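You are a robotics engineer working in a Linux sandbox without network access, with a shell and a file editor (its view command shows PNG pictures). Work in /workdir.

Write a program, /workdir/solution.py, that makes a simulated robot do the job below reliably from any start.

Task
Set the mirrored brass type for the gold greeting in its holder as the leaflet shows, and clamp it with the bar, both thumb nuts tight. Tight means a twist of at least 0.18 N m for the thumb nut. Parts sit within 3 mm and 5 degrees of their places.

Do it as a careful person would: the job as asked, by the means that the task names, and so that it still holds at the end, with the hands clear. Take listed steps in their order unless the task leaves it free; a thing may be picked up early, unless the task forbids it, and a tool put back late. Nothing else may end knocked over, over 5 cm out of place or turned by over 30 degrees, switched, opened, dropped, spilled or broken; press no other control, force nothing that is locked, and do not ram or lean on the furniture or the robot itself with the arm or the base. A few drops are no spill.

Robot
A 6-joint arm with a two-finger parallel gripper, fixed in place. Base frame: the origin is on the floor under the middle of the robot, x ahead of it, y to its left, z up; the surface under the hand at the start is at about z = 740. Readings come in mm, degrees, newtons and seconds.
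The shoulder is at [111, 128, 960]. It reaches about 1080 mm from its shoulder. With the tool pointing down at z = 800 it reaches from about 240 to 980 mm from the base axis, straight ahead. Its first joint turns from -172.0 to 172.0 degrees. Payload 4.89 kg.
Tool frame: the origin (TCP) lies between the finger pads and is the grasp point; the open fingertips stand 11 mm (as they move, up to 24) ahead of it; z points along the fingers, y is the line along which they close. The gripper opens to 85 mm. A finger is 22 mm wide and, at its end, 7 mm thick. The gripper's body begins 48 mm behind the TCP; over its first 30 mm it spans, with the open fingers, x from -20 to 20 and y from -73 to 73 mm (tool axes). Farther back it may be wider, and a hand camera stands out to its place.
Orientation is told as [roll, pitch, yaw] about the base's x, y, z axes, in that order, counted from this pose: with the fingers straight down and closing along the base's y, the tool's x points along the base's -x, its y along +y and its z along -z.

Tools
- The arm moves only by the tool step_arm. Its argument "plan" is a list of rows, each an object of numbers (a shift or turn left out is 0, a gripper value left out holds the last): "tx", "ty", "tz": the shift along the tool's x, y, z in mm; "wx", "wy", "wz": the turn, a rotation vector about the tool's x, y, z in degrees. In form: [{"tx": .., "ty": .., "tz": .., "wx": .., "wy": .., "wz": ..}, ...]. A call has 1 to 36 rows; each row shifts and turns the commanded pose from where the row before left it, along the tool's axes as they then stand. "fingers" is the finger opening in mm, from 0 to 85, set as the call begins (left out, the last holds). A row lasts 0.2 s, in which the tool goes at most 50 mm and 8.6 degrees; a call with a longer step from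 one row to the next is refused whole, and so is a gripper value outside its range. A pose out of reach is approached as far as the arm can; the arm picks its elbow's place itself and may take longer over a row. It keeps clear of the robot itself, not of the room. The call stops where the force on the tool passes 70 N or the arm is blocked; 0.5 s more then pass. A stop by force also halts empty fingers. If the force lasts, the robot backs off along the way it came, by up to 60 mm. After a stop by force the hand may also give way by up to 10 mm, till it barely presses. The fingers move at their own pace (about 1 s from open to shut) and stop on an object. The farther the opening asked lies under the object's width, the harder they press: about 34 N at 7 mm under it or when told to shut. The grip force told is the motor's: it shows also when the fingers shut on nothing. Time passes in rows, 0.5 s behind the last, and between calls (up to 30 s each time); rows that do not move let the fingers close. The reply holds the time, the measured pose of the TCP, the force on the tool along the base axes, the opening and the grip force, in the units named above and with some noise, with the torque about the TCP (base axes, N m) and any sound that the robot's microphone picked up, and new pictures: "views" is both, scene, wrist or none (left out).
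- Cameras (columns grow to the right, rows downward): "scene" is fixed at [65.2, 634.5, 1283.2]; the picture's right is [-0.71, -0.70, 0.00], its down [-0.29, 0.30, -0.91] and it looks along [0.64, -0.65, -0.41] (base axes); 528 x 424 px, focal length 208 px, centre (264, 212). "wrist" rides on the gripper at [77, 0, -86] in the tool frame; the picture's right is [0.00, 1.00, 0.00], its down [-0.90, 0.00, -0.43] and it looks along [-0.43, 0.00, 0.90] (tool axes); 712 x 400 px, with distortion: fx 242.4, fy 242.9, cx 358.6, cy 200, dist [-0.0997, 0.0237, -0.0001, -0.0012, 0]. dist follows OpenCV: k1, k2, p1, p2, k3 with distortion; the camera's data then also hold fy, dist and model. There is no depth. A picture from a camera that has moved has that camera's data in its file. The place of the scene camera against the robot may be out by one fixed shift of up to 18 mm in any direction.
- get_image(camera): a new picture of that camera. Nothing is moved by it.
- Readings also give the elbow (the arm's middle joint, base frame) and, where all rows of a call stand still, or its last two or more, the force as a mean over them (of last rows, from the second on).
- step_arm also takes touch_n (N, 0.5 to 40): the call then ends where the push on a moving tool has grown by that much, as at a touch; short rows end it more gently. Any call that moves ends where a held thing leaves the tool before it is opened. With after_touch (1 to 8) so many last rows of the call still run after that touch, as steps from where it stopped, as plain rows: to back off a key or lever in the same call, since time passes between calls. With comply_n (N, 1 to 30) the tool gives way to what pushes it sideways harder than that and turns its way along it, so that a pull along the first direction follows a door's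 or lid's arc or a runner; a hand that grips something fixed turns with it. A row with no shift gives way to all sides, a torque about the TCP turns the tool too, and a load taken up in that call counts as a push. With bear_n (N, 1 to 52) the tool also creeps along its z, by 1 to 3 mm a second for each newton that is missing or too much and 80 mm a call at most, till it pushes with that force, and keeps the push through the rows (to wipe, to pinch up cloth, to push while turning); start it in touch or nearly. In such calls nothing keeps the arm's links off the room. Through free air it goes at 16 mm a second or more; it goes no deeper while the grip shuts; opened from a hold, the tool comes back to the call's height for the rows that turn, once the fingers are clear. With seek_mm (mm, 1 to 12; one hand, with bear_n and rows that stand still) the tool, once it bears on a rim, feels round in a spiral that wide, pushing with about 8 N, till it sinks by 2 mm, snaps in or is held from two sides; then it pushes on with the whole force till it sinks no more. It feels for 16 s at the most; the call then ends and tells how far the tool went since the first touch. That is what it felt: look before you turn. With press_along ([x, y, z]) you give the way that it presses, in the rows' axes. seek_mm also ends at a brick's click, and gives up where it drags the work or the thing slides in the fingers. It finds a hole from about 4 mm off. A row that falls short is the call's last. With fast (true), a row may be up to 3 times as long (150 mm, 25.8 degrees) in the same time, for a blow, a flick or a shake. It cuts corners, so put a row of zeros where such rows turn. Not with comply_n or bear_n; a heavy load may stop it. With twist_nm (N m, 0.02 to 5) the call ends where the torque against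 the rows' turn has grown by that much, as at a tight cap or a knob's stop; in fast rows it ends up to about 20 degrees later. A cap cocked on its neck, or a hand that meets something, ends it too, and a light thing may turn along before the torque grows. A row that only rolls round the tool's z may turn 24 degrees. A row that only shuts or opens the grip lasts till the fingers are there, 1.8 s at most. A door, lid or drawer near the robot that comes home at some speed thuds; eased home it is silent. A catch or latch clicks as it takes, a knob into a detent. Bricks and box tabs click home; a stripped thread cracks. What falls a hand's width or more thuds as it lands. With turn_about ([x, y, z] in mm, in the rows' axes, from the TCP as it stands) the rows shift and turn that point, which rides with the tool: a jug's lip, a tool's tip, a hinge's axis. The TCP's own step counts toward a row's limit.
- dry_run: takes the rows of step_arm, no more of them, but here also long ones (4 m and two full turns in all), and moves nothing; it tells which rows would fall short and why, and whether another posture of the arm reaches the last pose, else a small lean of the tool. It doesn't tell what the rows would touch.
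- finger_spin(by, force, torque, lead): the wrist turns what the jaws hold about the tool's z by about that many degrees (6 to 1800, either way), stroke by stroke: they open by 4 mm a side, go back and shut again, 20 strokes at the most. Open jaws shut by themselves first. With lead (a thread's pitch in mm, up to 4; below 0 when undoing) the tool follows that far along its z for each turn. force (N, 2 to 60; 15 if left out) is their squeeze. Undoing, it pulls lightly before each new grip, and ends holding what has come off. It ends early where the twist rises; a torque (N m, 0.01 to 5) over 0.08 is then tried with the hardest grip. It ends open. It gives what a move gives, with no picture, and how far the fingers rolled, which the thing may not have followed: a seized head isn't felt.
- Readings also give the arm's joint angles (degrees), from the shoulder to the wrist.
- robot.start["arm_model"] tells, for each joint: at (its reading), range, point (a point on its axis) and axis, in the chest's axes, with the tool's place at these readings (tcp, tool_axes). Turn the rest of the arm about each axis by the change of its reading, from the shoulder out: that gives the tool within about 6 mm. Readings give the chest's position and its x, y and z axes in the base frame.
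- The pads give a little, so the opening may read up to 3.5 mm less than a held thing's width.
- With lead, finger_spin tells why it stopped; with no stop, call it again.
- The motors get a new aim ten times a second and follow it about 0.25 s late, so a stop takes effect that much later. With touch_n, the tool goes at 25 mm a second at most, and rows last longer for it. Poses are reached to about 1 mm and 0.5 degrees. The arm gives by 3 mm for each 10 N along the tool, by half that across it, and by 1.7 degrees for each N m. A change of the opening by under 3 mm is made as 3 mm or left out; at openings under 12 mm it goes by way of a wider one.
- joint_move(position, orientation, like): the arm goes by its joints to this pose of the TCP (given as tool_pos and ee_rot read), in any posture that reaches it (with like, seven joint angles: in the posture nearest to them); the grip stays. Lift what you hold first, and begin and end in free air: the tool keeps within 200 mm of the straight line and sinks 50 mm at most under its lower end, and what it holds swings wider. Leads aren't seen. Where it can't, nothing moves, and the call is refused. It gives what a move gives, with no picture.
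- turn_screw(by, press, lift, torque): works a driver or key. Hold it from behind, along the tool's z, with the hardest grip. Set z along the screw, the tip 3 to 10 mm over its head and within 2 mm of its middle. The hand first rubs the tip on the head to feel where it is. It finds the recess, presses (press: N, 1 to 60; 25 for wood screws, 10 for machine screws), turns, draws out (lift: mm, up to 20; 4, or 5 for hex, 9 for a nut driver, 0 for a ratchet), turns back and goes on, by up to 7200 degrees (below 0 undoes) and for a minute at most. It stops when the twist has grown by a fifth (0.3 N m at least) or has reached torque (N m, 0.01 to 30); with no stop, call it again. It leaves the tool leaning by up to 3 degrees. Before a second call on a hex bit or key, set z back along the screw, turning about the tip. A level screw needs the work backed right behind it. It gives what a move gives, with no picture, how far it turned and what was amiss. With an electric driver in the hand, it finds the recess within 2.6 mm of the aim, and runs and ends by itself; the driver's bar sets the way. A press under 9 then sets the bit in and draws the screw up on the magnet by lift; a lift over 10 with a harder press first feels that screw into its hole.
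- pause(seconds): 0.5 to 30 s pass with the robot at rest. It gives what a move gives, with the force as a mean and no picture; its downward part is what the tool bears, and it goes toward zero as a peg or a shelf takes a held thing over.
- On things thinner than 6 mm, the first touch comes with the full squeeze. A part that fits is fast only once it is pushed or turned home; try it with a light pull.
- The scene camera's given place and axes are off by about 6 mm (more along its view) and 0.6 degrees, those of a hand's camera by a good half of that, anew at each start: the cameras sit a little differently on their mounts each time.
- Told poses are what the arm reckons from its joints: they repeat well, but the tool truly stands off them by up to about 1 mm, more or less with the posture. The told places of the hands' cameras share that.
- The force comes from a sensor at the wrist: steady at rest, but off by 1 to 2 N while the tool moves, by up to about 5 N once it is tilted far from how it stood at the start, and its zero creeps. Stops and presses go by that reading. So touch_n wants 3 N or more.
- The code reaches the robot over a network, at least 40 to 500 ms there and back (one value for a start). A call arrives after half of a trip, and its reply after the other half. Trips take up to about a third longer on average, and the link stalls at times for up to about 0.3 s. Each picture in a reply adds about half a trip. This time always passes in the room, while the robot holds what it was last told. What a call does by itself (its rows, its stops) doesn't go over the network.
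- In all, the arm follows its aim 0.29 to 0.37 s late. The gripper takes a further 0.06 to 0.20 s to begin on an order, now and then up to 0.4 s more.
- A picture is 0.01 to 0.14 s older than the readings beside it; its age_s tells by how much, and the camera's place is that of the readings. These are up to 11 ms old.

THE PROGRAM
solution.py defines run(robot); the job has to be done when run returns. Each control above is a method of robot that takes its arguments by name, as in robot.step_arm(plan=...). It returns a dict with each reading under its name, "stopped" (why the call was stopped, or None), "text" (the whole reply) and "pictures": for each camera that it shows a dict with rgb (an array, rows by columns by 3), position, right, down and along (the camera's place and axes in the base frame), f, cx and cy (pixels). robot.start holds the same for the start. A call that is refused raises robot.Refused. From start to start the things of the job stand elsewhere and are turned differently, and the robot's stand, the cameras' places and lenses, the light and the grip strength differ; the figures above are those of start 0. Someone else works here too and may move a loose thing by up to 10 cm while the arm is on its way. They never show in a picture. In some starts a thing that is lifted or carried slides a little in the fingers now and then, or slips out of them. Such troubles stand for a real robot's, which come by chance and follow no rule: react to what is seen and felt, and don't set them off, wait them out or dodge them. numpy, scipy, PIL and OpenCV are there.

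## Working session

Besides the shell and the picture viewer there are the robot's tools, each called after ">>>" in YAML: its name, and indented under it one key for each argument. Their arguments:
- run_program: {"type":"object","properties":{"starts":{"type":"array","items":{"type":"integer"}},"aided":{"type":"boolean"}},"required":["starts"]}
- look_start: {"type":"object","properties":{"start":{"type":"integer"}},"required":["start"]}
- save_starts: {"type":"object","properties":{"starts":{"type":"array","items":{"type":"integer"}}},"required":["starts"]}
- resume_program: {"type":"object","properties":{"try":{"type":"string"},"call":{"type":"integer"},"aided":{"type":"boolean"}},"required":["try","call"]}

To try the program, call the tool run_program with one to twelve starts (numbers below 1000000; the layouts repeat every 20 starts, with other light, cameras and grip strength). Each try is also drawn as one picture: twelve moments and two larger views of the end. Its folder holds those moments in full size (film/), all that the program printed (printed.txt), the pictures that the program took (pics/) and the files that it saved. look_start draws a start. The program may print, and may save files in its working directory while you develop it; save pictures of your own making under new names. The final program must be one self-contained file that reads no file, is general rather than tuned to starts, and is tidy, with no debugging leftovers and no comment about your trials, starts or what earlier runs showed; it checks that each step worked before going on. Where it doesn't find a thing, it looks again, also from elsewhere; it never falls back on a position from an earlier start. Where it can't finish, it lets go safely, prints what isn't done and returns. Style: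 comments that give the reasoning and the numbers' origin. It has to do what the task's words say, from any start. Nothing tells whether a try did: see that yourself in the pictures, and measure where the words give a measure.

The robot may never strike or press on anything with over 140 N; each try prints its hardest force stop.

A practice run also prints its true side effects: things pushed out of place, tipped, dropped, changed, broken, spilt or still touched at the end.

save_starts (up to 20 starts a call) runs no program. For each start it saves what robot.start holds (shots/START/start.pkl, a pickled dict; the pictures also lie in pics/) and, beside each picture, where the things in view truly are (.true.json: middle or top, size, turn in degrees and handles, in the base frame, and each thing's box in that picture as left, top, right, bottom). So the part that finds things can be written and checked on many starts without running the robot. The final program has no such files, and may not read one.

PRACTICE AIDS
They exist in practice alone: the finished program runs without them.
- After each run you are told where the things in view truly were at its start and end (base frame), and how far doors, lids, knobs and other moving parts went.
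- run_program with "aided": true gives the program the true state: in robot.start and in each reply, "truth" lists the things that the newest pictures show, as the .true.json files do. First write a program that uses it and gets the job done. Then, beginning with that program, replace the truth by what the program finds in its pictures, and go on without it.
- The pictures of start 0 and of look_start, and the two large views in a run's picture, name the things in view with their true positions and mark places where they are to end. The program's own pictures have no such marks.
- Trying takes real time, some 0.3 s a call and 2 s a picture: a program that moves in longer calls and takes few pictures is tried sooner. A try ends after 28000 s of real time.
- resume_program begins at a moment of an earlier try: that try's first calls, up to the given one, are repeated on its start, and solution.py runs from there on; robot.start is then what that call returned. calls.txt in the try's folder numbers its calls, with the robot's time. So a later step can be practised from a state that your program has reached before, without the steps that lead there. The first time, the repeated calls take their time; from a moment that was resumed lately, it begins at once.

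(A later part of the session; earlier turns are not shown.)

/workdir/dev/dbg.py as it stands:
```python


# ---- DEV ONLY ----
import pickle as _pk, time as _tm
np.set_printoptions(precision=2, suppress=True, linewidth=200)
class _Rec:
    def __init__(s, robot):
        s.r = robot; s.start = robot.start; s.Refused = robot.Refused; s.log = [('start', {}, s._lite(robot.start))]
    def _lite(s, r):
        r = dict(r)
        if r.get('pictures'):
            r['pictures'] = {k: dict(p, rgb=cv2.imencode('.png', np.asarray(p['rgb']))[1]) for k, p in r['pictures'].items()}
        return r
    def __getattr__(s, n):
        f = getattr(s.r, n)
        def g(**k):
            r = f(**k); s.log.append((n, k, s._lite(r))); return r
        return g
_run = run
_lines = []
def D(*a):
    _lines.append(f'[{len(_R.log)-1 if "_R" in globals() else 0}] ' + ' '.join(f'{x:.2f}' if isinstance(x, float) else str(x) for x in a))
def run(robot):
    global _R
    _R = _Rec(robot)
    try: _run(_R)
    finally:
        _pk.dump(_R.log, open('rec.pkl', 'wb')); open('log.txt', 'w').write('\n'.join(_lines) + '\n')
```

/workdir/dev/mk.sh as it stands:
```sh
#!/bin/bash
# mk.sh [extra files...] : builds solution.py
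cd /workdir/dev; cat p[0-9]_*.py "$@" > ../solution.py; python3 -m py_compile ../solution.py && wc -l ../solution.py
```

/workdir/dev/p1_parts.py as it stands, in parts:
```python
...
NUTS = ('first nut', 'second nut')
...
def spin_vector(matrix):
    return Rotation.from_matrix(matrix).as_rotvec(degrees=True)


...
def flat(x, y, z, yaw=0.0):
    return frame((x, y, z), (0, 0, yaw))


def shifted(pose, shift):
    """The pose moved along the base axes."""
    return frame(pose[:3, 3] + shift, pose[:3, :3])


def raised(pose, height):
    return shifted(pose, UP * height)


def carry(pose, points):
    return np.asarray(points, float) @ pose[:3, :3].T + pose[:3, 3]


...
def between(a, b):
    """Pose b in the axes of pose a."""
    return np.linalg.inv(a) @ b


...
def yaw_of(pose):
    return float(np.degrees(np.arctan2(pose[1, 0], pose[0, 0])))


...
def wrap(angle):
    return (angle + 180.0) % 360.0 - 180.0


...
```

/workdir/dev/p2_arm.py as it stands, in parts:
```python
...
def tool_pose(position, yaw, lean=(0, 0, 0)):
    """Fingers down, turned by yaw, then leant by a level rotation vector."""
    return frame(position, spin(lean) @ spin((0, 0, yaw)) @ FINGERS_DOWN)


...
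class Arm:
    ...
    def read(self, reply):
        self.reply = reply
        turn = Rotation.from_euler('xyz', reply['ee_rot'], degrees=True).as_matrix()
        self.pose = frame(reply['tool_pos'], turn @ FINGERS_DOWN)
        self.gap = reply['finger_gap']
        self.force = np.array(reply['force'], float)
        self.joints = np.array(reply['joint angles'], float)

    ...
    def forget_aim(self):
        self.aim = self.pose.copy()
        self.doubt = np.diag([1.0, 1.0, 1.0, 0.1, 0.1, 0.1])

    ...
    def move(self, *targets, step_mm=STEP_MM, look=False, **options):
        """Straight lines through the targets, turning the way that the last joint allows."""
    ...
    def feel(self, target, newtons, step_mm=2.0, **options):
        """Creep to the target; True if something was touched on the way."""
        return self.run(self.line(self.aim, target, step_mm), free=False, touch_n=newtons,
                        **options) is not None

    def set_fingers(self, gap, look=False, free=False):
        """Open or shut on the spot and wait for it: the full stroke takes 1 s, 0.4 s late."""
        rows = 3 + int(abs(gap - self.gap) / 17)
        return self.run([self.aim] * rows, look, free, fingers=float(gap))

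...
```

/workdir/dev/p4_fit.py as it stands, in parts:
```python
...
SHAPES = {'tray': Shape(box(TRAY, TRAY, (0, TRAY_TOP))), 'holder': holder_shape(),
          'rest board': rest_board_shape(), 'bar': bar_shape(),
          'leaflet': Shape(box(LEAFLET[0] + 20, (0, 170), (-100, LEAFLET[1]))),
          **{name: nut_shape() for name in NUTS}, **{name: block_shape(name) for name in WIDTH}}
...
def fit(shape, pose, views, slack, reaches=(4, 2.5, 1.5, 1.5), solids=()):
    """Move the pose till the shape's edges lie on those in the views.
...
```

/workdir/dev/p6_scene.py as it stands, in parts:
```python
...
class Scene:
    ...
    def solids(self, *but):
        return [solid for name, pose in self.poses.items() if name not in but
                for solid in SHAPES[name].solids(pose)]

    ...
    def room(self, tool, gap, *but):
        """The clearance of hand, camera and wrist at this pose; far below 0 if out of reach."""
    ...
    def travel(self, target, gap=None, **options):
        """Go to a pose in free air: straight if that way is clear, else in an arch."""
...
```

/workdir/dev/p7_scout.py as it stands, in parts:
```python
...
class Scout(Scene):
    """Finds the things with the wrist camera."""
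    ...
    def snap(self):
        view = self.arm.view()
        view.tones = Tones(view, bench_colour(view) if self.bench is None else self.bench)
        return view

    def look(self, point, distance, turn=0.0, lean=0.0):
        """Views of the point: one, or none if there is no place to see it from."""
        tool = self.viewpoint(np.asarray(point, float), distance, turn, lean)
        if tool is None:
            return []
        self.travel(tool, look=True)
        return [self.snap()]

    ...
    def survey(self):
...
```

View /tmp/m.png

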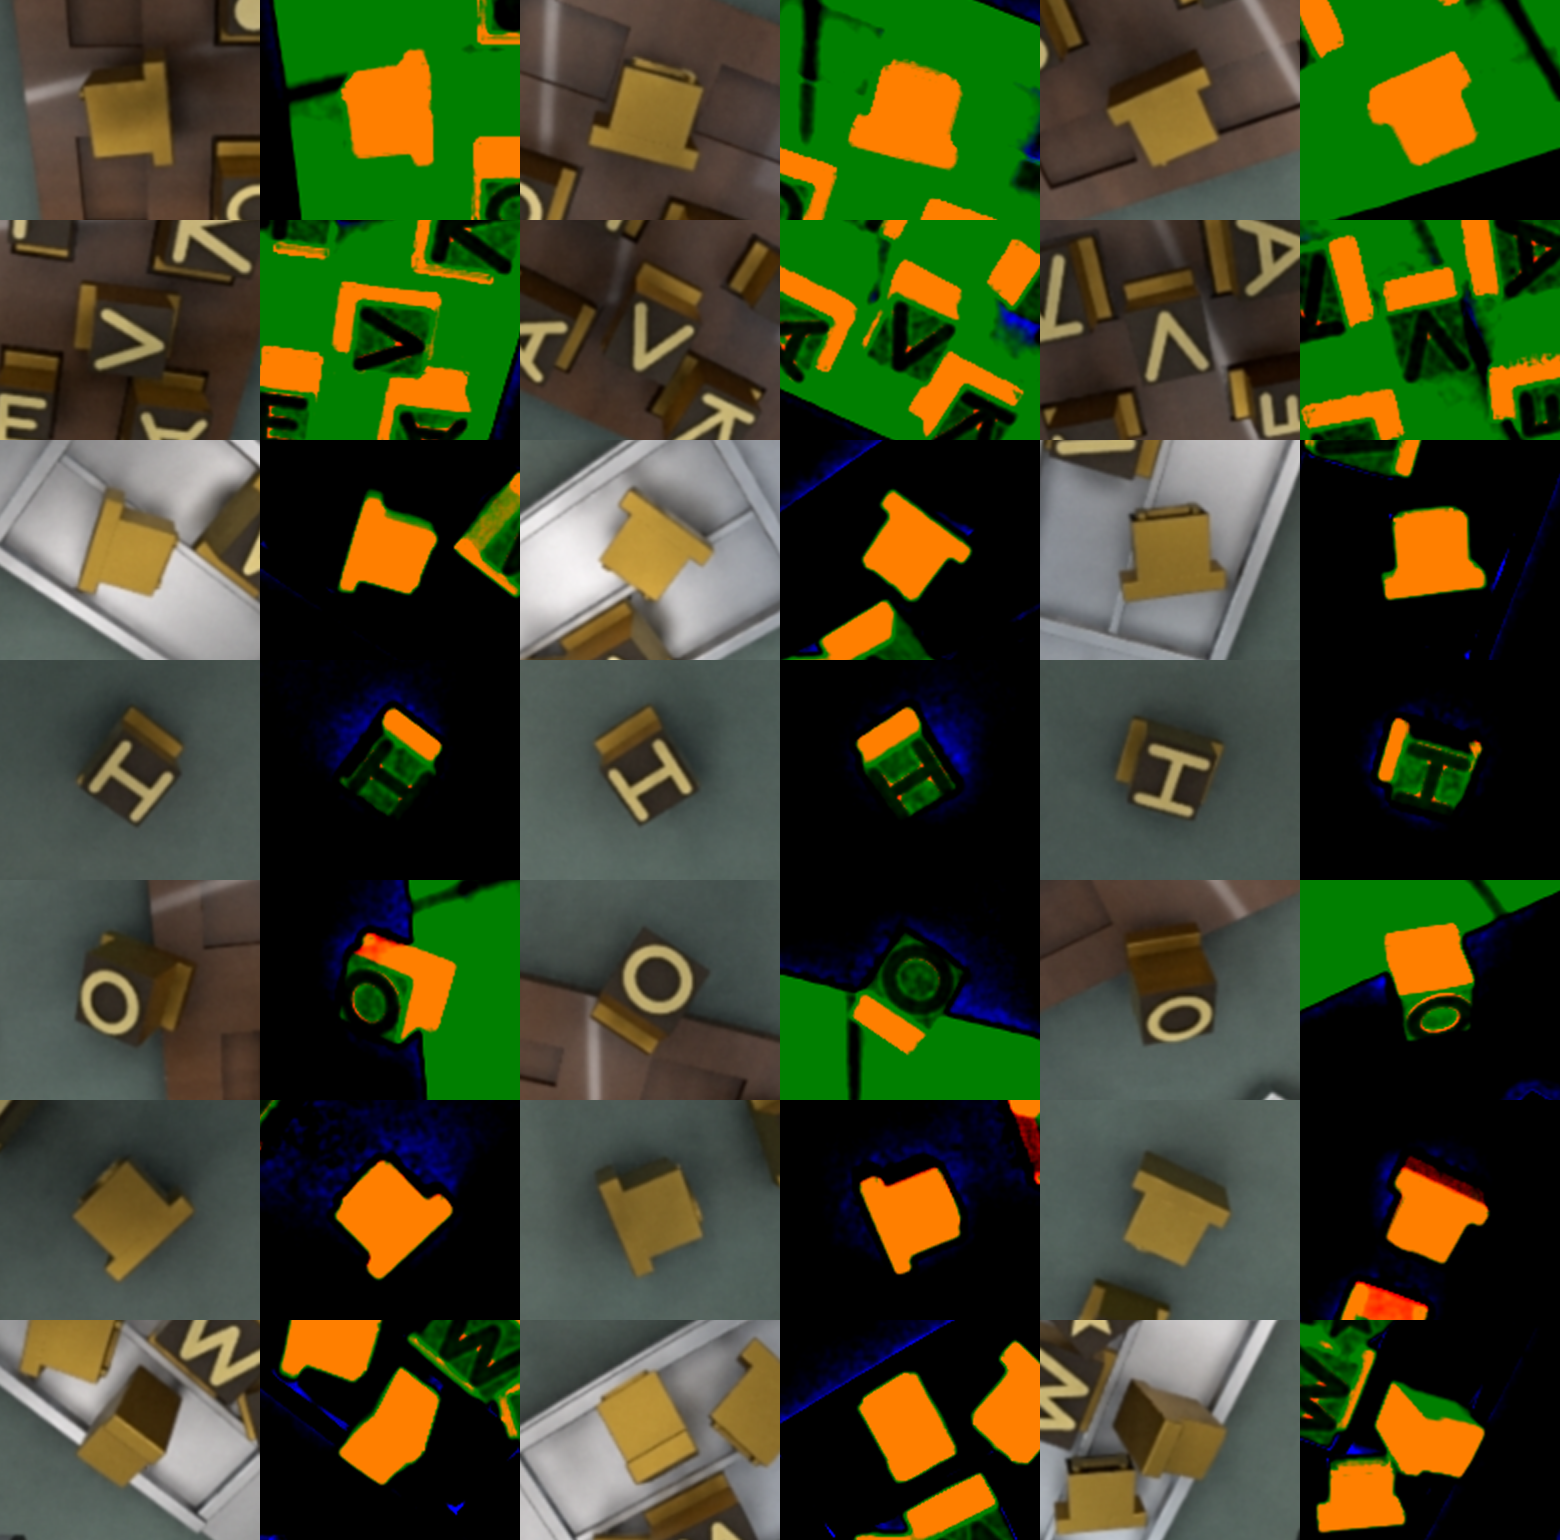

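```bash
cd /workdir/dev; cat > ex13.py <<'E'
def run(robot):
    s=Scout(robot); arm=s.arm
    s.survey(); D('mount',arm.mount)
    s.look(s.poses['rest board'][:3,3],330); T=arm.reply['truth']
    t=[t for t in T if t['name']=='clamp bar'][0]; b=flat(*t['centre'][:2],759,t['yaw'])
    nuts=[flat(*t['centre'][:2],t['centre'][2]-6) for t in T if t['name']=='thumb nut']
    for n,p in zip(NUTS,nuts): s.poses[n]=p
    if np.hypot(*carry(b,(80,0,0))[:2])>np.hypot(*b[:2,3]): b=b@flat(0,0,0,180)
    grip=tool_pose((80,0,1.5+24.3),0); tool=b@grip
    s.travel(raised(tool,70),32,look=True); v=s.snap()
    p,sh=fit(SHAPES['bar'],b,[v],(4,4,0,0,0,2),(6,4,2.5,1.5,1.5)); D('bar',between(b,p)[:3,3],sh); b=p; tool=b@grip
    arm.move(raised(tool,18)); D(arm.feel(tool,6,4)); arm.set_fingers(0); arm.run([arm.aim]*3,free=False); f0=arm.force; m0=arm.reply['moment']
    ih=between(arm.pose,b); s.held='bar'; s.in_hand=ih
    def inhand():
        v=s.snap(); q,sh=fit(SHAPES['bar'],arm.pose@s.in_hand,[v],(4,2,3,2,8,2),(7,4,2.5,1.5,1.5)); d=between(arm.pose@ih,q)
        tr=[t for t in arm.reply['truth'] if t['name']=='clamp bar']
        D('  in hand',d[:3,3],spin_vector(d[:3,:3]),sh,arm.gap,arm.force-f0,np.subtract(arm.reply['moment'],m0),q[:3,3],tr and (tr[0]['centre'],tr[0]['tilt']))
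        s.in_hand=between(arm.pose,q); return v
    inhand()
    arm.move(raised(tool,20),step_mm=8,look=True); inhand()
    arm.move(raised(tool,55),step_mm=12,look=True); inhand()
    arm.run([arm.aim]*25,look=True); inhand()
    H=s.poses['holder']
    if abs(wrap(yaw_of(H)-yaw_of(b)))>90: H=s.poses['holder']=H@flat(0,0,0,180)
    s.travel(raised(H@flat(0,0,20)@np.linalg.inv(s.in_hand),45),step_mm=20,look=True); v=inhand()
    def holder(v,occ=()):
        h,sh=fit(SHAPES['holder'],s.poses['holder'],[v],(5,5,1.5,0,0,2),(7,4,2.5,1.5,1.5),occ); D('holder',h[:3,3],yaw_of(h),sh)
        s.poses['holder']=flat(*h[:2,3],740,yaw_of(h)); return s.poses['holder']
    H=holder(v,SHAPES['bar'].solids(arm.pose@s.in_hand)); tool=H@flat(0,0,20)@np.linalg.inv(s.in_hand)
    def where():
        p=between(H,arm.pose@s.in_hand); return np.r_[p[:3,3],yaw_of(p)]
    for dx,dy in ((1,0),(2,0),(-1,0),(-2,0),(0,1.5),(0,-1.5),(0,0)):
        t=shifted(tool,H[:3,:2]@(dx,dy))
        arm.move(raised(t,35)); arm.move(raised(t,25)); a=where(); arm.feel(raised(t,-3),6,2); D(dx,dy,a,where(),arm.force-f0); inhand()
    arm.set_fingers(26); s.held=None; arm.move(raised(arm.aim,50)); s.poses['bar']=H@flat(0,0,20)
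    for n,sx in zip(NUTS,(1,-1)):
        b=s.poses[n]; bearing=np.degrees(np.arctan2(b[1,3],b[0,3]))
        ys=[y for y in range(0,360,15)]; y=max(ys,key=lambda y:min(s.room(b@tool_pose((0,0,26),y),38,n),1.9)-abs(wrap(y-bearing))/1000)
        grip=tool_pose((0,0,26),y); tool=b@grip; D('nut room',s.room(tool,38,n))
        s.travel(raised(tool,55),40,look=True); v=s.snap()
        p,sh=fit(SHAPES[n],b,[v],(4,4,0,0,0,0),(6,4,2.5,1.5,1.5)); D('nut',between(b,p)[:3,3],sh); b=p; tool=b@grip
        arm.move(raised(tool,18)); D(arm.feel(tool,6,4)); arm.set_fingers(18); ih=between(arm.pose,b); s.held=n; s.in_hand=ih; del s.poses[n]
        st=carry(H,(sx*105,0,40)); bearing=np.degrees(np.arctan2(st[1],st[0]))
        s.travel(raised(flat(*st,bearing-y)@np.linalg.inv(ih),25),step_mm=25,look=True); v=s.snap()
        q,sh=fit(SHAPES[n],arm.pose@ih,[v],(3,3,1,3,3,0),(4,2.5,1.5,1.5)); d=between(arm.pose@ih,q); D('in hand',d[:3,3],spin_vector(d[:3,:3]),sh,arm.gap); s.in_hand=between(arm.pose,q)
        H=holder(v,s.solids('holder')+SHAPES[n].solids(q)); st=carry(H,(sx*105,0,40))
        tool=tool_pose(st,bearing); tool=shifted(tool,st-carry(tool,s.in_hand[:3,3]))
        for dx in ((3,2,1,-1,-2,-3,0) if sx>0 else (0,)):
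            t=shifted(tool,H[:3,0]*dx); arm.move(raised(t,12)); arm.move(raised(t,4)); arm.feel(raised(t,-6),4,1.5); D(dx,where(),arm.force-f0,arm.reply['text'].split('\n')[-1][:80])
        for k in range(5):
            t0=arm.reply['t']; arm.read(robot.finger_spin(by=1800 if k else 720,lead=1.0,torque=.25,force=20)); arm.forget_aim()
            D('spin',arm.reply['t']-t0,where(),arm.gap,arm.joints[6],arm.reply['stopped'],'|',arm.reply['text'].split('chest axes')[-1][50:],[k for k in arm.reply if k not in robot.start])
            if arm.reply['stopped']: break
        s.held=None; arm.move(raised(arm.aim,50),look=True); D([(t['centre'],t['yaw']) for t in arm.reply['truth'] if t['name']=='thumb nut'])
E
./mk.sh ex13.py dbg.py
```

```text
1141 ../solution.py
```

>>> run_program:
  starts: [31]
  aided: true

```text
start 31: the program ran to its end; ended at 375 s after 90 calls; force stops 0; side effects: none; picture: runs/018_start31/film.png
truly, at the start (base frame, mm): type holder middle [618.0, -278.0, 760.0], turned -3.0 degrees; brass star block middle [516.0, -137.0, 763.0], turned -86.0 degrees; letter w block middle [507.0, -18.0, 763.0], turned -86.0 degrees; letter i block middle [680.0, -125.0, 763.0], turned -86.0 degrees; letter t block middle [598.0, -131.0, 763.0], turned -86.0 degrees; letter h block middle [675.0, -65.0, 763.0], turned -86.0 degrees; letter l block middle [589.0, -11.0, 763.0], turned -86.0 degrees; letter o block middle [594.0, -71.0, 763.0], turned -86.0 degrees; letter v block middle [503.0, 42.0, 763.0], turned -86.0 degrees; letter e block middle [671.0, -5.0, 763.0], turned -86.0 degrees; brass heart block middle [512.0, -78.0, 763.0], turned -86.0 degrees; clamp bar middle [605.0, -519.0, 764.0], turned -8.0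 degrees; thumb nut middle [709.0, -633.0, 755.0], turned -15.0 degrees; thumb nut middle [634.0, -485.0, 755.0], turned -14.0 degrees
truly, at the end (base frame, mm): type holder middle [618.0, -279.0, 760.0], turned -3.0 degrees; brass star block middle [516.0, -137.0, 763.0], turned -86.0 degrees; letter w block middle [507.0, -18.0, 763.0], turned -86.0 degrees; letter i block middle [680.0, -125.0, 763.0], turned -86.0 degrees; letter t block middle [598.0, -131.0, 763.0], turned -86.0 degrees; letter h block middle [675.0, -65.0, 763.0], turned -86.0 degrees; letter l block middle [589.0, -11.0, 763.0], turned -86.0 degrees; letter o block middle [594.0, -71.0, 763.0], turned -86.0 degrees; letter v block middle [503.0, 42.0, 763.0], turned -86.0 degrees; letter e block middle [671.0, -5.0, 763.0], turned -86.0 degrees; brass heart block middle [512.0, -78.0, 763.0], turned -86.0 degrees; clamp bar middle [622.0, -306.0, 764.0], turned -3.0 degrees; thumb nut middle [722.0, -285.0, 776.0], turned -6.0 degrees; leaflet middle [874.0, -334.0, 873.0], turned -90.0 degrees; type board middle [591.0, -41.0, 746.0], turned -86.0 degrees; clamp board middle [601.0, -549.0, 749.0], turned -98.0 degrees
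```

```bash
cd /workdir; cat runs/018_*/log.txt | cut -c1-400
```

```text
[9] mount [-1.98 -1.17  7.25  0.04 -0.    0.02]
[11] bar [-0.69 -0.28  0.  ] 0.96
[13] False
[16]   in hand [2.68 0.15 0.06] [0.01 1.51 0.09] 0.96 14.80 [-1.6  0.  -0.4] [ 0.1  -0.4   0.07] [ 603.05 -518.6   759.16] ([605.0, -519.0, 764.0], 0)
[17]   in hand [ 3.7   0.22 -0.57] [0.   1.53 0.07] 0.98 14.80 [-0.8  0.3 -3.5] [0.02 0.   0.  ] [ 601.68 -518.9   777.96] ([605.0, -520.0, 783.0], 0)
[18]   in hand [ 4.14  0.11 -1.04] [0.04 1.52 0.01] 1.00 14.80 [-1.   1.1 -3.1] [-0.09 -0.05  0.  ] [ 601.66 -517.83  812.8 ] ([605.0, -519.0, 819.0], 0)
[19]   in hand [ 4.38  0.17 -0.98] [ 0.09  1.62 -0.  ] 0.99 14.80 [-1.   1.1 -3. ] [-0.09 -0.04  0.  ] [ 601.41 -517.95  812.75] ([605.0, -519.0, 819.0], 0)
[20]   in hand [ 3.75  0.3  -1.04] [0.09 1.33 0.08] 0.98 14.80 [-1.3  0.2 -3.3] [ 0.03 -0.1   0.01] [ 618.62 -278.43  805.09] ([622.0, -279.0, 811.0], 2)
[20] holder [ 618.02 -278.46  739.62] 176.68 0.98
[23] 1 0 [ 1.04  0.38 45.39 -0.3 ] [ 0.39  1.09 38.44 -0.2 ] [-1.6  0.1 -1.5]
[24]   in hand [ 2.94  0.22 -0.41] [0.1  1.61 0.  ] 0.98 14.80 [-0.2 -0.2 -0.6] [ 0.04 -0.45 -0.01] [ 618.79 -279.59  779.16] ([621.0, -280.0, 785.0], 0)
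[27] 2 0 [ 0.63  0.6  45.53 -0.27] [ 0.72  0.69 38.72 -0.17] [-1.2  0.6 -1.7]
[28]   in hand [ 2.91  0.09 -0.09] [ 0.08  1.77 -0.01] 0.97 14.80 [-1.1 -0.1 -0.8] [ 0.03 -0.57  0.01] [ 617.75 -279.08  779.11] ([620.0, -279.0, 785.0], 0)
[31] -1 0 [-1.48 -0.18 45.18 -0.19] [-1.82 -0.28 39.01 -0.19] [-1.3  0.  -2. ]
[32]   in hand [2.65 0.71 0.16] [ 0.01  1.82 -0.04] 0.96 14.80 [-1.3  0.  -1.5] [ 0.04 -0.37  0.02] [ 620.19 -278.78  779.05] ([623.0, -279.0, 785.0], 0)
[35] -2 0 [-2.7   0.58 45.92 -0.22] [-3.76  0.73 39.32 -0.22] [-1.7  0.5 -2.1]
[36]   in hand [2.91 0.38 0.07] [0.12 1.73 0.01] 0.97 14.80 [-1.5  0.6 -2.3] [-0.03 -0.25  0.02] [ 621.49 -279.07  779.23] ([624.0, -279.0, 785.0], 0)
[39] 0 1.50 [-1.31  1.42 46.13 -0.16] [-1.38  1.83 39.13 -0.16] [-1.9  0.2 -1.7]
[40]   in hand [2.94 0.22 0.33] [0.15 1.91 0.02] 0.98 14.80 [-1.8  0.3 -2.2] [ 0.   -0.28  0.02] [ 619.23 -280.2   779.36] ([622.0, -281.0, 785.0], 0)
[43] 0 -1.50 [-0.34 -1.2  46.03 -0.16] [-1.02 -1.42 39.06 -0.16] [-1.6  0.1 -2.1]
[44]   in hand [2.91 0.08 0.37] [0.2  1.99 0.03] 0.98 14.80 [-1.6  0.4 -2.4] [-0.03 -0.24  0.01] [ 619.17 -276.97  779.2 ] ([622.0, -277.0, 785.0], 0)
[47] 0 0 [-0.84 -0.15 46.34 -0.15] [-1.38  0.49 39.2  -0.05] [-1.6  0.2 -1.9]
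[48]   in hand [3.1  0.24 0.21] [ 0.18  2.03 -0.07] 1.00 14.80 [-1.5  0.1 -2.2] [ 0.02 -0.19  0.01] [ 619.17 -279.19  779.14] ([622.0, -279.0, 785.0], 0)
[50] nut room 3.10
[51] nut [ 1.1  -0.15  0.  ] 0.94
[53] False
[55] in hand [ 0.42  0.19 -0.04] [-0.32 -0.07  0.  ] 0.82 25.90
[55] holder [ 618.06 -278.57  739.24] 176.45 0.89
[58] 3 [ 107.14    0.72   47.16 -159.65] [-1.5  0.   0.5] stopped in row 5: the force on the tool changed by as much as was asked; the com
[61] 2 [ 106.93   -0.12   46.76 -159.65] [-1.6  1.   0.5] stopped in row 3: the force on the tool changed by as much as was asked; the com
[64] 1 [ 106.32    0.04   46.46 -159.65] [-1.9  0.3 -0.2] stopped in row 2: the force on the tool changed by as much as was asked; the com
[67] -1 [ 103.62   -0.02   46.26 -159.65] [-1.7  0.4  0.5] stopped in row 3: the force on the tool changed by as much as was asked; the com
[70] -2 [ 102.95   -0.57   46.16 -159.65] [-1.5  0.2  0.9] stopped in row 3: the force on the tool changed by as much as was asked; the com
[73] -3 [ 101.61    0.05   46.26 -159.65] [-0.9  0.5 -1.3] stopped in row 3: the force on the tool changed by as much as was asked; the com
[76] 0 [ 105.51    0.09   46.06 -159.65] [-1.6  0.4  0.8] stopped in row 3: the force on the tool changed by as much as was asked; the com
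[77] spin 21.80 [ 104.95   -0.13   42.96 -149.45] 0.00 -27.60 the grip shut on nothing | 0]]
fingers rolled: 170.0
strokes: 2
stopped: the grip shut on nothing ['mean force', 'fingers rolled', 'strokes']
[78] [([532.0, -280.0, 765.0], -53.0), ([634.0, -485.0, 755.0], -14.0)]
[78] nut room 3.10
[79] nut [0.4  0.64 0.  ] 0.86
[81] False
[83] in hand [ 0.42 -0.01 -0.21] [-0.07 -0.02  0.  ] 0.94 25.20
[83] holder [ 618.43 -278.65  739.3 ] 176.76 0.79
[86] 0 [-104.68    0.26   35.59 -168.16] [-1.2  0.2 -0.1] stopped in row 7: the force on the tool changed by as much as was asked; the com
[87] spin 51.00 [-105.      0.04   33.81 -168.66] 38.30 -12.40 None | 0]]
fingers rolled: 720.0
strokes: 6 ['mean force', 'fingers rolled', 'strokes']
[88] spin 64.40 [-103.05    0.64   30.59   30.84] 38.30 148.30 None | 0]]
fingers rolled: 1060.0
strokes: 7 ['mean force', 'fingers rolled', 'strokes']
[89] spin 44.60 [-105.29    0.03   29.31 -170.75] 38.30 -10.20 the twist at the wrist rose to the torque asked for | 0]]
fingers rolled: 362.0
strokes: 5
stopped: the twist at the wrist rose to the torque asked for ['mean force', 'fingers rolled', 'strokes']
[90] [([722.0, -285.0, 776.0], -6.0)]
```

```bash
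cd /workdir/dev; ls; wc -l p*.py; cat mk.sh; cat p1_parts.py p2_arm.py
```

```text
GL.pkl
base.py
cal7.pkl
dbg.py
dbgdraw.py
dims.py
dims2.py
ex1.py
ex10.py
ex11.py
ex12.py
ex13.py
ex2.py
ex3.py
ex4.py
ex5.py
ex6.py
ex7.py
ex8.py
ex9.py
gly.py
gly2.py
gly3.py
holder7.pkl
lib.py
load.py
mk.sh
mont.py
p1_parts.py
p2_arm.py
p3_view.py
p4_fit.py
p5_find.py
p6_scene.py
p7_scout.py
r.py
rp.py
sv.py
t1.py
t2.py
t3.py
t4.py
t5.py
t6.py
v1.py
v2.py
v3.py
v4.py
v5.py
x6.npy
  142 p1_parts.py
  202 p2_arm.py
   65 p3_view.py
  212 p4_fit.py
  171 p5_find.py
  105 p6_scene.py
  162 p7_scout.py
 1059 total
#!/bin/bash
# mk.sh [extra files...] : builds solution.py
cd /workdir/dev; cat p[0-9]_*.py "$@" > ../solution.py; python3 -m py_compile ../solution.py && wc -l ../solution.py
"""Set the mirrored brass type for WITH LOVE in its holder and clamp it.

The leaflet's steps: star and W, then I, T, H in the upper row; L and O, then V, E, heart
in the lower row, each row filled from the right; the bar over the studs; two thumb nuts.

Everything is found with the wrist camera: roughly by colour and outline, then exactly by
fitting the edges of a model. Lengths are in mm and angles in degrees; a pose is a 4 x 4
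matrix in the base frame. A part's own origin is the middle of its underside.
"""
import copy
import functools
import itertools

import cv2
import numpy as np
from scipy.optimize import least_squares
from scipy.spatial.transform import Rotation

# ---------------------------------------------------------------------------------------
# The parts. Sizes were measured in close pictures with a calibrated camera.
# ---------------------------------------------------------------------------------------
BENCH = 740.0                       # height of the bench top, from the robot's description

WIDTH = {'star': 25, 'heart': 30, 'W': 36, 'V': 27, 'T': 26, 'O': 29, 'L': 21, 'K': 32,
         'I': 15, 'H': 28, 'E': 23, 'A': 31}            # in the order of the tray's pockets
FOOT, HEAD = 40.0, 28.0             # a block's length at its foot and at its head
SHOULDER, NECK, FACE = 8.0, 30.0, 32.0                  # tops of foot, head and raised glyph
ROWS = ((1, ('star', 'W', 'I', 'T', 'H')), (-1, ('L', 'O', 'V', 'E', 'heart')))
TWO_WAY = ('I', 'H', 'O')           # glyphs that look the same after half a turn

TRAY, TRAY_TOP, POCKET_FLOOR = 250.0, 12.0, 7.0
POCKET = {name: (90.0 - 60 * (i % 4), 82.0 * (i // 4 - 1)) for i, name in enumerate(WIDTH)}

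PLATE = (250.0, 104.0, 12.0)        # the holder's plate; the holder is the same end for end
CHANNEL_END, CHANNEL_SIDE, DIVIDER = 65.8, 42.7, 1.5    # inner faces of its walls
END_WALL_TOP, SIDE_WALL_TOP, DIVIDER_TOP = 19.0, 21.0, 17.0
STUD_X, STUD_TOP, COLLAR_TOP = 105.0, 40.0, 20.0

REST_BOARD = (150.0, 250.0, 9.0)    # the board on which bar and nuts are laid out
BAR = (232.0, 15.0, 10.0)
NUTS = ('first nut', 'second nut')
NUT_RADIUS, NUT_HEIGHT = 13.0, 12.0
PITCH = 1.0                         # the studs are 6 mm thick: M6
LEAFLET, LEAFLET_LEAN = (420.0, 320.0), 31.0            # it stands leaning back


class GiveUp(Exception):
    """The job cannot be carried on; the text says why."""


class Setback(Exception):
    """A step did not work out, but it may at another go."""


# ---------------------------------------------------------------------------------------
# Poses
# ---------------------------------------------------------------------------------------
UP = np.array([0.0, 0.0, 1.0])


def spin(vector):
    """Rotation matrix of a rotation vector in degrees."""
    return cv2.Rodrigues(np.radians(np.asarray(vector, float)))[0]


def spin_vector(matrix):
    return Rotation.from_matrix(matrix).as_rotvec(degrees=True)


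def frame(position=(0, 0, 0), turn=(0, 0, 0)):
    """Pose from a position and a rotation matrix or vector."""
    pose = np.eye(4)
    pose[:3, :3] = turn if np.ndim(turn) == 2 else spin(turn)
    pose[:3, 3] = position
    return pose


def flat(x, y, z, yaw=0.0):
    return frame((x, y, z), (0, 0, yaw))


def shifted(pose, shift):
    """The pose moved along the base axes."""
    return frame(pose[:3, 3] + shift, pose[:3, :3])


def raised(pose, height):
    return shifted(pose, UP * height)


def carry(pose, points):
    return np.asarray(points, float) @ pose[:3, :3].T + pose[:3, 3]


def local(pose, points):
    return (np.asarray(points, float) - pose[:3, 3]) @ pose[:3, :3]


def between(a, b):
    """Pose b in the axes of pose a."""
    return np.linalg.inv(a) @ b


def apart(a, b):
    """Level distance between two poses."""
    return float(np.linalg.norm(a[:2, 3] - b[:2, 3]))


def yaw_of(pose):
    return float(np.degrees(np.arctan2(pose[1, 0], pose[0, 0])))


def tilt_of(pose):
    return float(np.degrees(np.arccos(np.clip(pose[2, 2], -1, 1))))


def wrap(angle):
    return (angle + 180.0) % 360.0 - 180.0


def unit(vector):
    return vector / (np.linalg.norm(vector, axis=-1, keepdims=True) + 1e-12)


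def swing(start, end):
    """The shortest rotation vector that turns one unit vector into another."""
    axis = np.cross(start, end)
    return unit(axis) * np.degrees(np.arctan2(np.linalg.norm(axis), start @ end))


def box(x, y, z):
    """A box as its (low, high) corners; a single number is a size centred on the origin."""
    return np.array([sorted(s) if np.ndim(s) else (-s / 2, s / 2) for s in (x, y, z)], float).T


def box_distance(points, pose, corners):
    """Distance of points from a box, below zero inside it."""
    p = local(pose, points)
    out = np.maximum(corners[0] - p, p - corners[1])
    return np.linalg.norm(np.maximum(out, 0), axis=-1) + np.minimum(out.max(axis=-1), 0)


# ---------------------------------------------------------------------------------------
# The arm
# ---------------------------------------------------------------------------------------
FINGERS_DOWN = np.diag([-1.0, 1.0, -1.0])               # tool axes at roll = pitch = yaw = 0
CAMERA_AT = np.array([77.0, 0.0, -86.0])                # in the tool frame
CAMERA_BOX = box((40, 105), 90, (-130, -76))


def tip_ahead(gap):
    """How far the fingertips stand ahead of the TCP: 11 mm open, 24.3 mm nearly shut.

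    In between they ride on the arc of a 57 mm link."""
    return 24.4 - 57.0 * (1 - np.sqrt(1 - ((gap / 2 - 6.0) / 57.0) ** 2))


def hand_boxes(gap):
    """The room that the hand takes up, as boxes in the tool frame."""
    tip, boxes = tip_ahead(gap), []
    for s in (1, -1):
        boxes.append(box(22, (s * gap / 2, s * (gap / 2 + 7.5)), (tip - 38, tip)))
        boxes.append(box(24, (s * gap / 2, s * (gap / 2 + 14)), (tip - 38, tip - 20)))
        boxes.append(box(38, (s * max(gap / 2 - 12, min(gap / 2, 14)), s * (gap / 2 + 26)), (-48, tip - 38)))
    return boxes + [box(40, max(gap + 61, 120), (-78, -48)), box(80, 110, (-200, -78))]


def skin(corners, spacing):
    """Points all over the surface of a box."""
    ticks = [np.linspace(a, b, int(np.ceil((b - a) / spacing)) + 1) for a, b in corners.T]
    points = np.stack(np.meshgrid(*ticks), -1).reshape(-1, 3)
    return points[box_distance(points, np.eye(4), corners) > -1e-6]


@functools.cache
def hand_points(gap):
    """Points on hand and camera, and how far each must keep off things beyond the usual:
    the farther from the fingertips, the less exactly the shape is known."""
    points = np.vstack([skin(b, 3.8 if b[1, 2] > 0 else 14) for b in hand_boxes(gap) + [CAMERA_BOX]])
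    return points, np.clip((-points[:, 2] - 15) / 10, 0, 6)


def tool_pose(position, yaw, lean=(0, 0, 0)):
    """Fingers down, turned by yaw, then leant by a level rotation vector."""
    return frame(position, spin(lean) @ spin((0, 0, yaw)) @ FINGERS_DOWN)


def yaw_and_lean(tool):
    lean = swing(UP, -tool[:3, 2])
    return yaw_of(spin(-lean) @ tool[:3, :3] @ FINGERS_DOWN), lean


class Arm:
    """Moves to absolute poses by relative rows, and knows what the joints can reach."""

    STEP_MM, STEP_DEG, MAX_ROWS = 45.0, 8.0, 36         # a little inside step_arm's limits

    def __init__(self, robot):
        self.robot = robot
        self.model = robot.start['arm_model']
        self.chest = frame(robot.start['chest position'], np.array(robot.start['chest axes']).T)
        self.mount = np.zeros(6)    # how the wrist camera truly sits against its told place
        self.read(robot.start)
        self.forget_aim()

    def read(self, reply):
        self.reply = reply
        turn = Rotation.from_euler('xyz', reply['ee_rot'], degrees=True).as_matrix()
        self.pose = frame(reply['tool_pos'], turn @ FINGERS_DOWN)
        self.gap = reply['finger_gap']
        self.force = np.array(reply['force'], float)
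        self.joints = np.array(reply['joint angles'], float)

    # Rows add to the commanded pose, which is not told, and the tool lands about 0.3 mm and
    # 0.2 degrees off it. A small Kalman filter over the landings keeps track of that pose.
    def forget_aim(self):
        self.aim = self.pose.copy()
        self.doubt = np.diag([1.0, 1.0, 1.0, 0.1, 0.1, 0.1])

    def update_aim(self, before, landed_freely):
        spread = np.eye(6)
        spread[:3, 3:] = np.radians(np.cross(np.eye(3), self.aim[:3, 3] - before[:3, 3])).T
        self.doubt = spread @ self.doubt @ spread.T + np.diag([3e-3] * 3 + [1e-5] * 3)
        if landed_freely:
            miss = np.r_[self.pose[:3, 3] - self.aim[:3, 3],
                         spin_vector(self.pose[:3, :3] @ self.aim[:3, :3].T)]
            if np.linalg.norm(miss[:3]) > 6 or np.linalg.norm(miss[3:]) > 2:
                return self.forget_aim()
            scatter = np.diag([0.1, 0.1, 0.2, 0.04, 0.04, 0.06])
            gain = self.doubt @ np.linalg.inv(self.doubt + scatter)
            step = gain @ miss
            self.aim = frame(self.aim[:3, 3] + step[:3], spin(step[3:]) @ self.aim[:3, :3])
            self.doubt = (np.eye(6) - gain) @ self.doubt

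    def forward(self, joints):
        """Tool pose at these joint angles, its change per degree of each, and the joints' places."""
        total, axes, points = self.chest, [], []
        for angle, at, point, axis in zip(joints, self.model['at'], self.model['point'],
                                          self.model['axis']):
            axes.append(total[:3, :3] @ axis)
            points.append(carry(total, point))
            turn = spin(np.multiply(axis, angle - at))
            total = total @ frame(point - turn @ point, turn)
        tool = total @ frame(self.model['tcp'], np.array(self.model['tool_axes']).T)
        slope = np.vstack([np.radians(np.cross(axes, tool[:3, 3] - points)).T, np.transpose(axes)])
        return tool, slope, np.array(points)

    def solve(self, tool, start=None):
        """Joint angles for a tool pose in the present posture, or None if out of reach."""
        joints = np.array(self.joints if start is None else start)
        now = self.forward(joints)[0]
        swivel = wrap(np.degrees(np.arctan2(tool[1, 3], tool[0, 3] - 60)
                                 - np.arctan2(now[1, 3], now[0, 3] - 60)))
        joints[0] += swivel
        joints[3] = max(joints[3], 40)          # start from a bent elbow, off the singularity
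        joints[6] += wrap(swivel - yaw_and_lean(tool)[0] + yaw_and_lean(now)[0])
        weight = np.array([1, 1, 1, 5, 5, 5.0])
        for _ in range(15):
            now, slope, _ = self.forward(joints)
            miss = weight * np.r_[tool[:3, 3] - now[:3, 3], spin_vector(tool[:3, :3] @ now[:3, :3].T)]
            if np.linalg.norm(miss) < 0.5:
                break
            slope = weight[:, None] * slope
            step = slope.T @ np.linalg.solve(slope @ slope.T + 0.02 * np.eye(6), miss)
            joints += step * min(1.0, 25 / np.abs(step).max())
        else:
            return None
        joints[6] = wrap(joints[6])
        # The model is good to 6 mm, which near full stretch is some 15 degrees of the elbow.
        margin = np.array([3, 3, 0, 18, 3, 3, 5.0])
        low, high = np.transpose(self.model['range'])
        if np.any(joints < low + margin - 1e-6) or np.any(joints > high - margin + 1e-6):
            return None
        return joints

    def line(self, start, end, step_mm, turns=0):
        """Poses along a straight line; turns adds whole turns to the short way round."""
        (yaw0, lean0), (yaw1, lean1) = yaw_and_lean(start), yaw_and_lean(end)
        turn = wrap(yaw1 - yaw0) + 360 * turns
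        shift = end[:3, 3] - start[:3, 3]
        count = int(np.ceil(max(np.linalg.norm(shift) / step_mm, 0.01,
                                (abs(turn) + np.linalg.norm(lean1 - lean0)) / self.STEP_DEG)))
        return [tool_pose(start[:3, 3] + shift * s, yaw0 + turn * s, lean0 + (lean1 - lean0) * s)
                for s in np.arange(1, count + 1) / count]

    def run(self, poses, look=False, free=True, **options):
        """Go through the poses, one row each. Returns why the arm stopped, or None."""
        for first in range(0, len(poses), self.MAX_ROWS):
            part, before, rows = poses[first:first + self.MAX_ROWS], self.aim, []
            for a, b in zip([before] + part, part):
                step = between(a, b)
                values = np.round(np.r_[step[:3, 3], spin_vector(step[:3, :3])], 5)
                rows.append(dict(zip(('tx', 'ty', 'tz', 'wx', 'wy', 'wz'), map(float, values))))
            last = first + self.MAX_ROWS >= len(poses)
            self.read(self.robot.step_arm(plan=rows, views='wrist' if look and last else 'none',
                                          **options))
            stopped = self.reply['stopped']
            if stopped and 'touch_n' in options and 'as much as was asked' in stopped:
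                # The command then lies on the rows' line, as far along as the tool got.
                nearest = min(part, key=lambda p: np.linalg.norm(p[:3, 3] - self.pose[:3, 3]))
                way = unit(part[-1][:3, 3] - before[:3, 3])
                self.aim = shifted(nearest, way * (way @ (self.pose[:3, 3] - nearest[:3, 3])))
                self.doubt[:3, :3] += 0.5 * np.outer(way, way)
            elif stopped:
                self.forget_aim()
            else:
                self.aim = part[-1]
                self.update_aim(before, free and last)
            if stopped:
                return stopped
        return None

    def move(self, *targets, step_mm=STEP_MM, look=False, **options):
        """Straight lines through the targets, turning the way that the last joint allows."""
        poses, here, joints = [], self.aim, self.joints
        for target in targets:
            there = self.solve(target, joints)
            turns = 0
            if there is not None:
                needed = (there[0] - joints[0]) - (there[6] - joints[6])
                turns = round((needed - wrap(yaw_and_lean(target)[0] - yaw_and_lean(here)[0])) / 360)
                joints = there
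            # A still row keeps the lagging arm from cutting the corner or blurring the picture.
            poses += self.line(here, target, step_mm, turns) + [target]
            here = target
        return self.run(poses, look, **options)

    def feel(self, target, newtons, step_mm=2.0, **options):
        """Creep to the target; True if something was touched on the way."""
        return self.run(self.line(self.aim, target, step_mm), free=False, touch_n=newtons,
                        **options) is not None

    def set_fingers(self, gap, look=False, free=False):
        """Open or shut on the spot and wait for it: the full stroke takes 1 s, 0.4 s late."""
        rows = 3 + int(abs(gap - self.gap) / 17)
        return self.run([self.aim] * rows, look, free, fingers=float(gap))

    def view(self):
        """The wrist picture of the last reply, or a new one."""
        if 'wrist' not in (self.reply.get('pictures') or {}):
            self.run([self.aim], look=True, free=False)
        return View(self.reply['pictures']['wrist'], self.pose, self.gap).mounted(self.mount)
```

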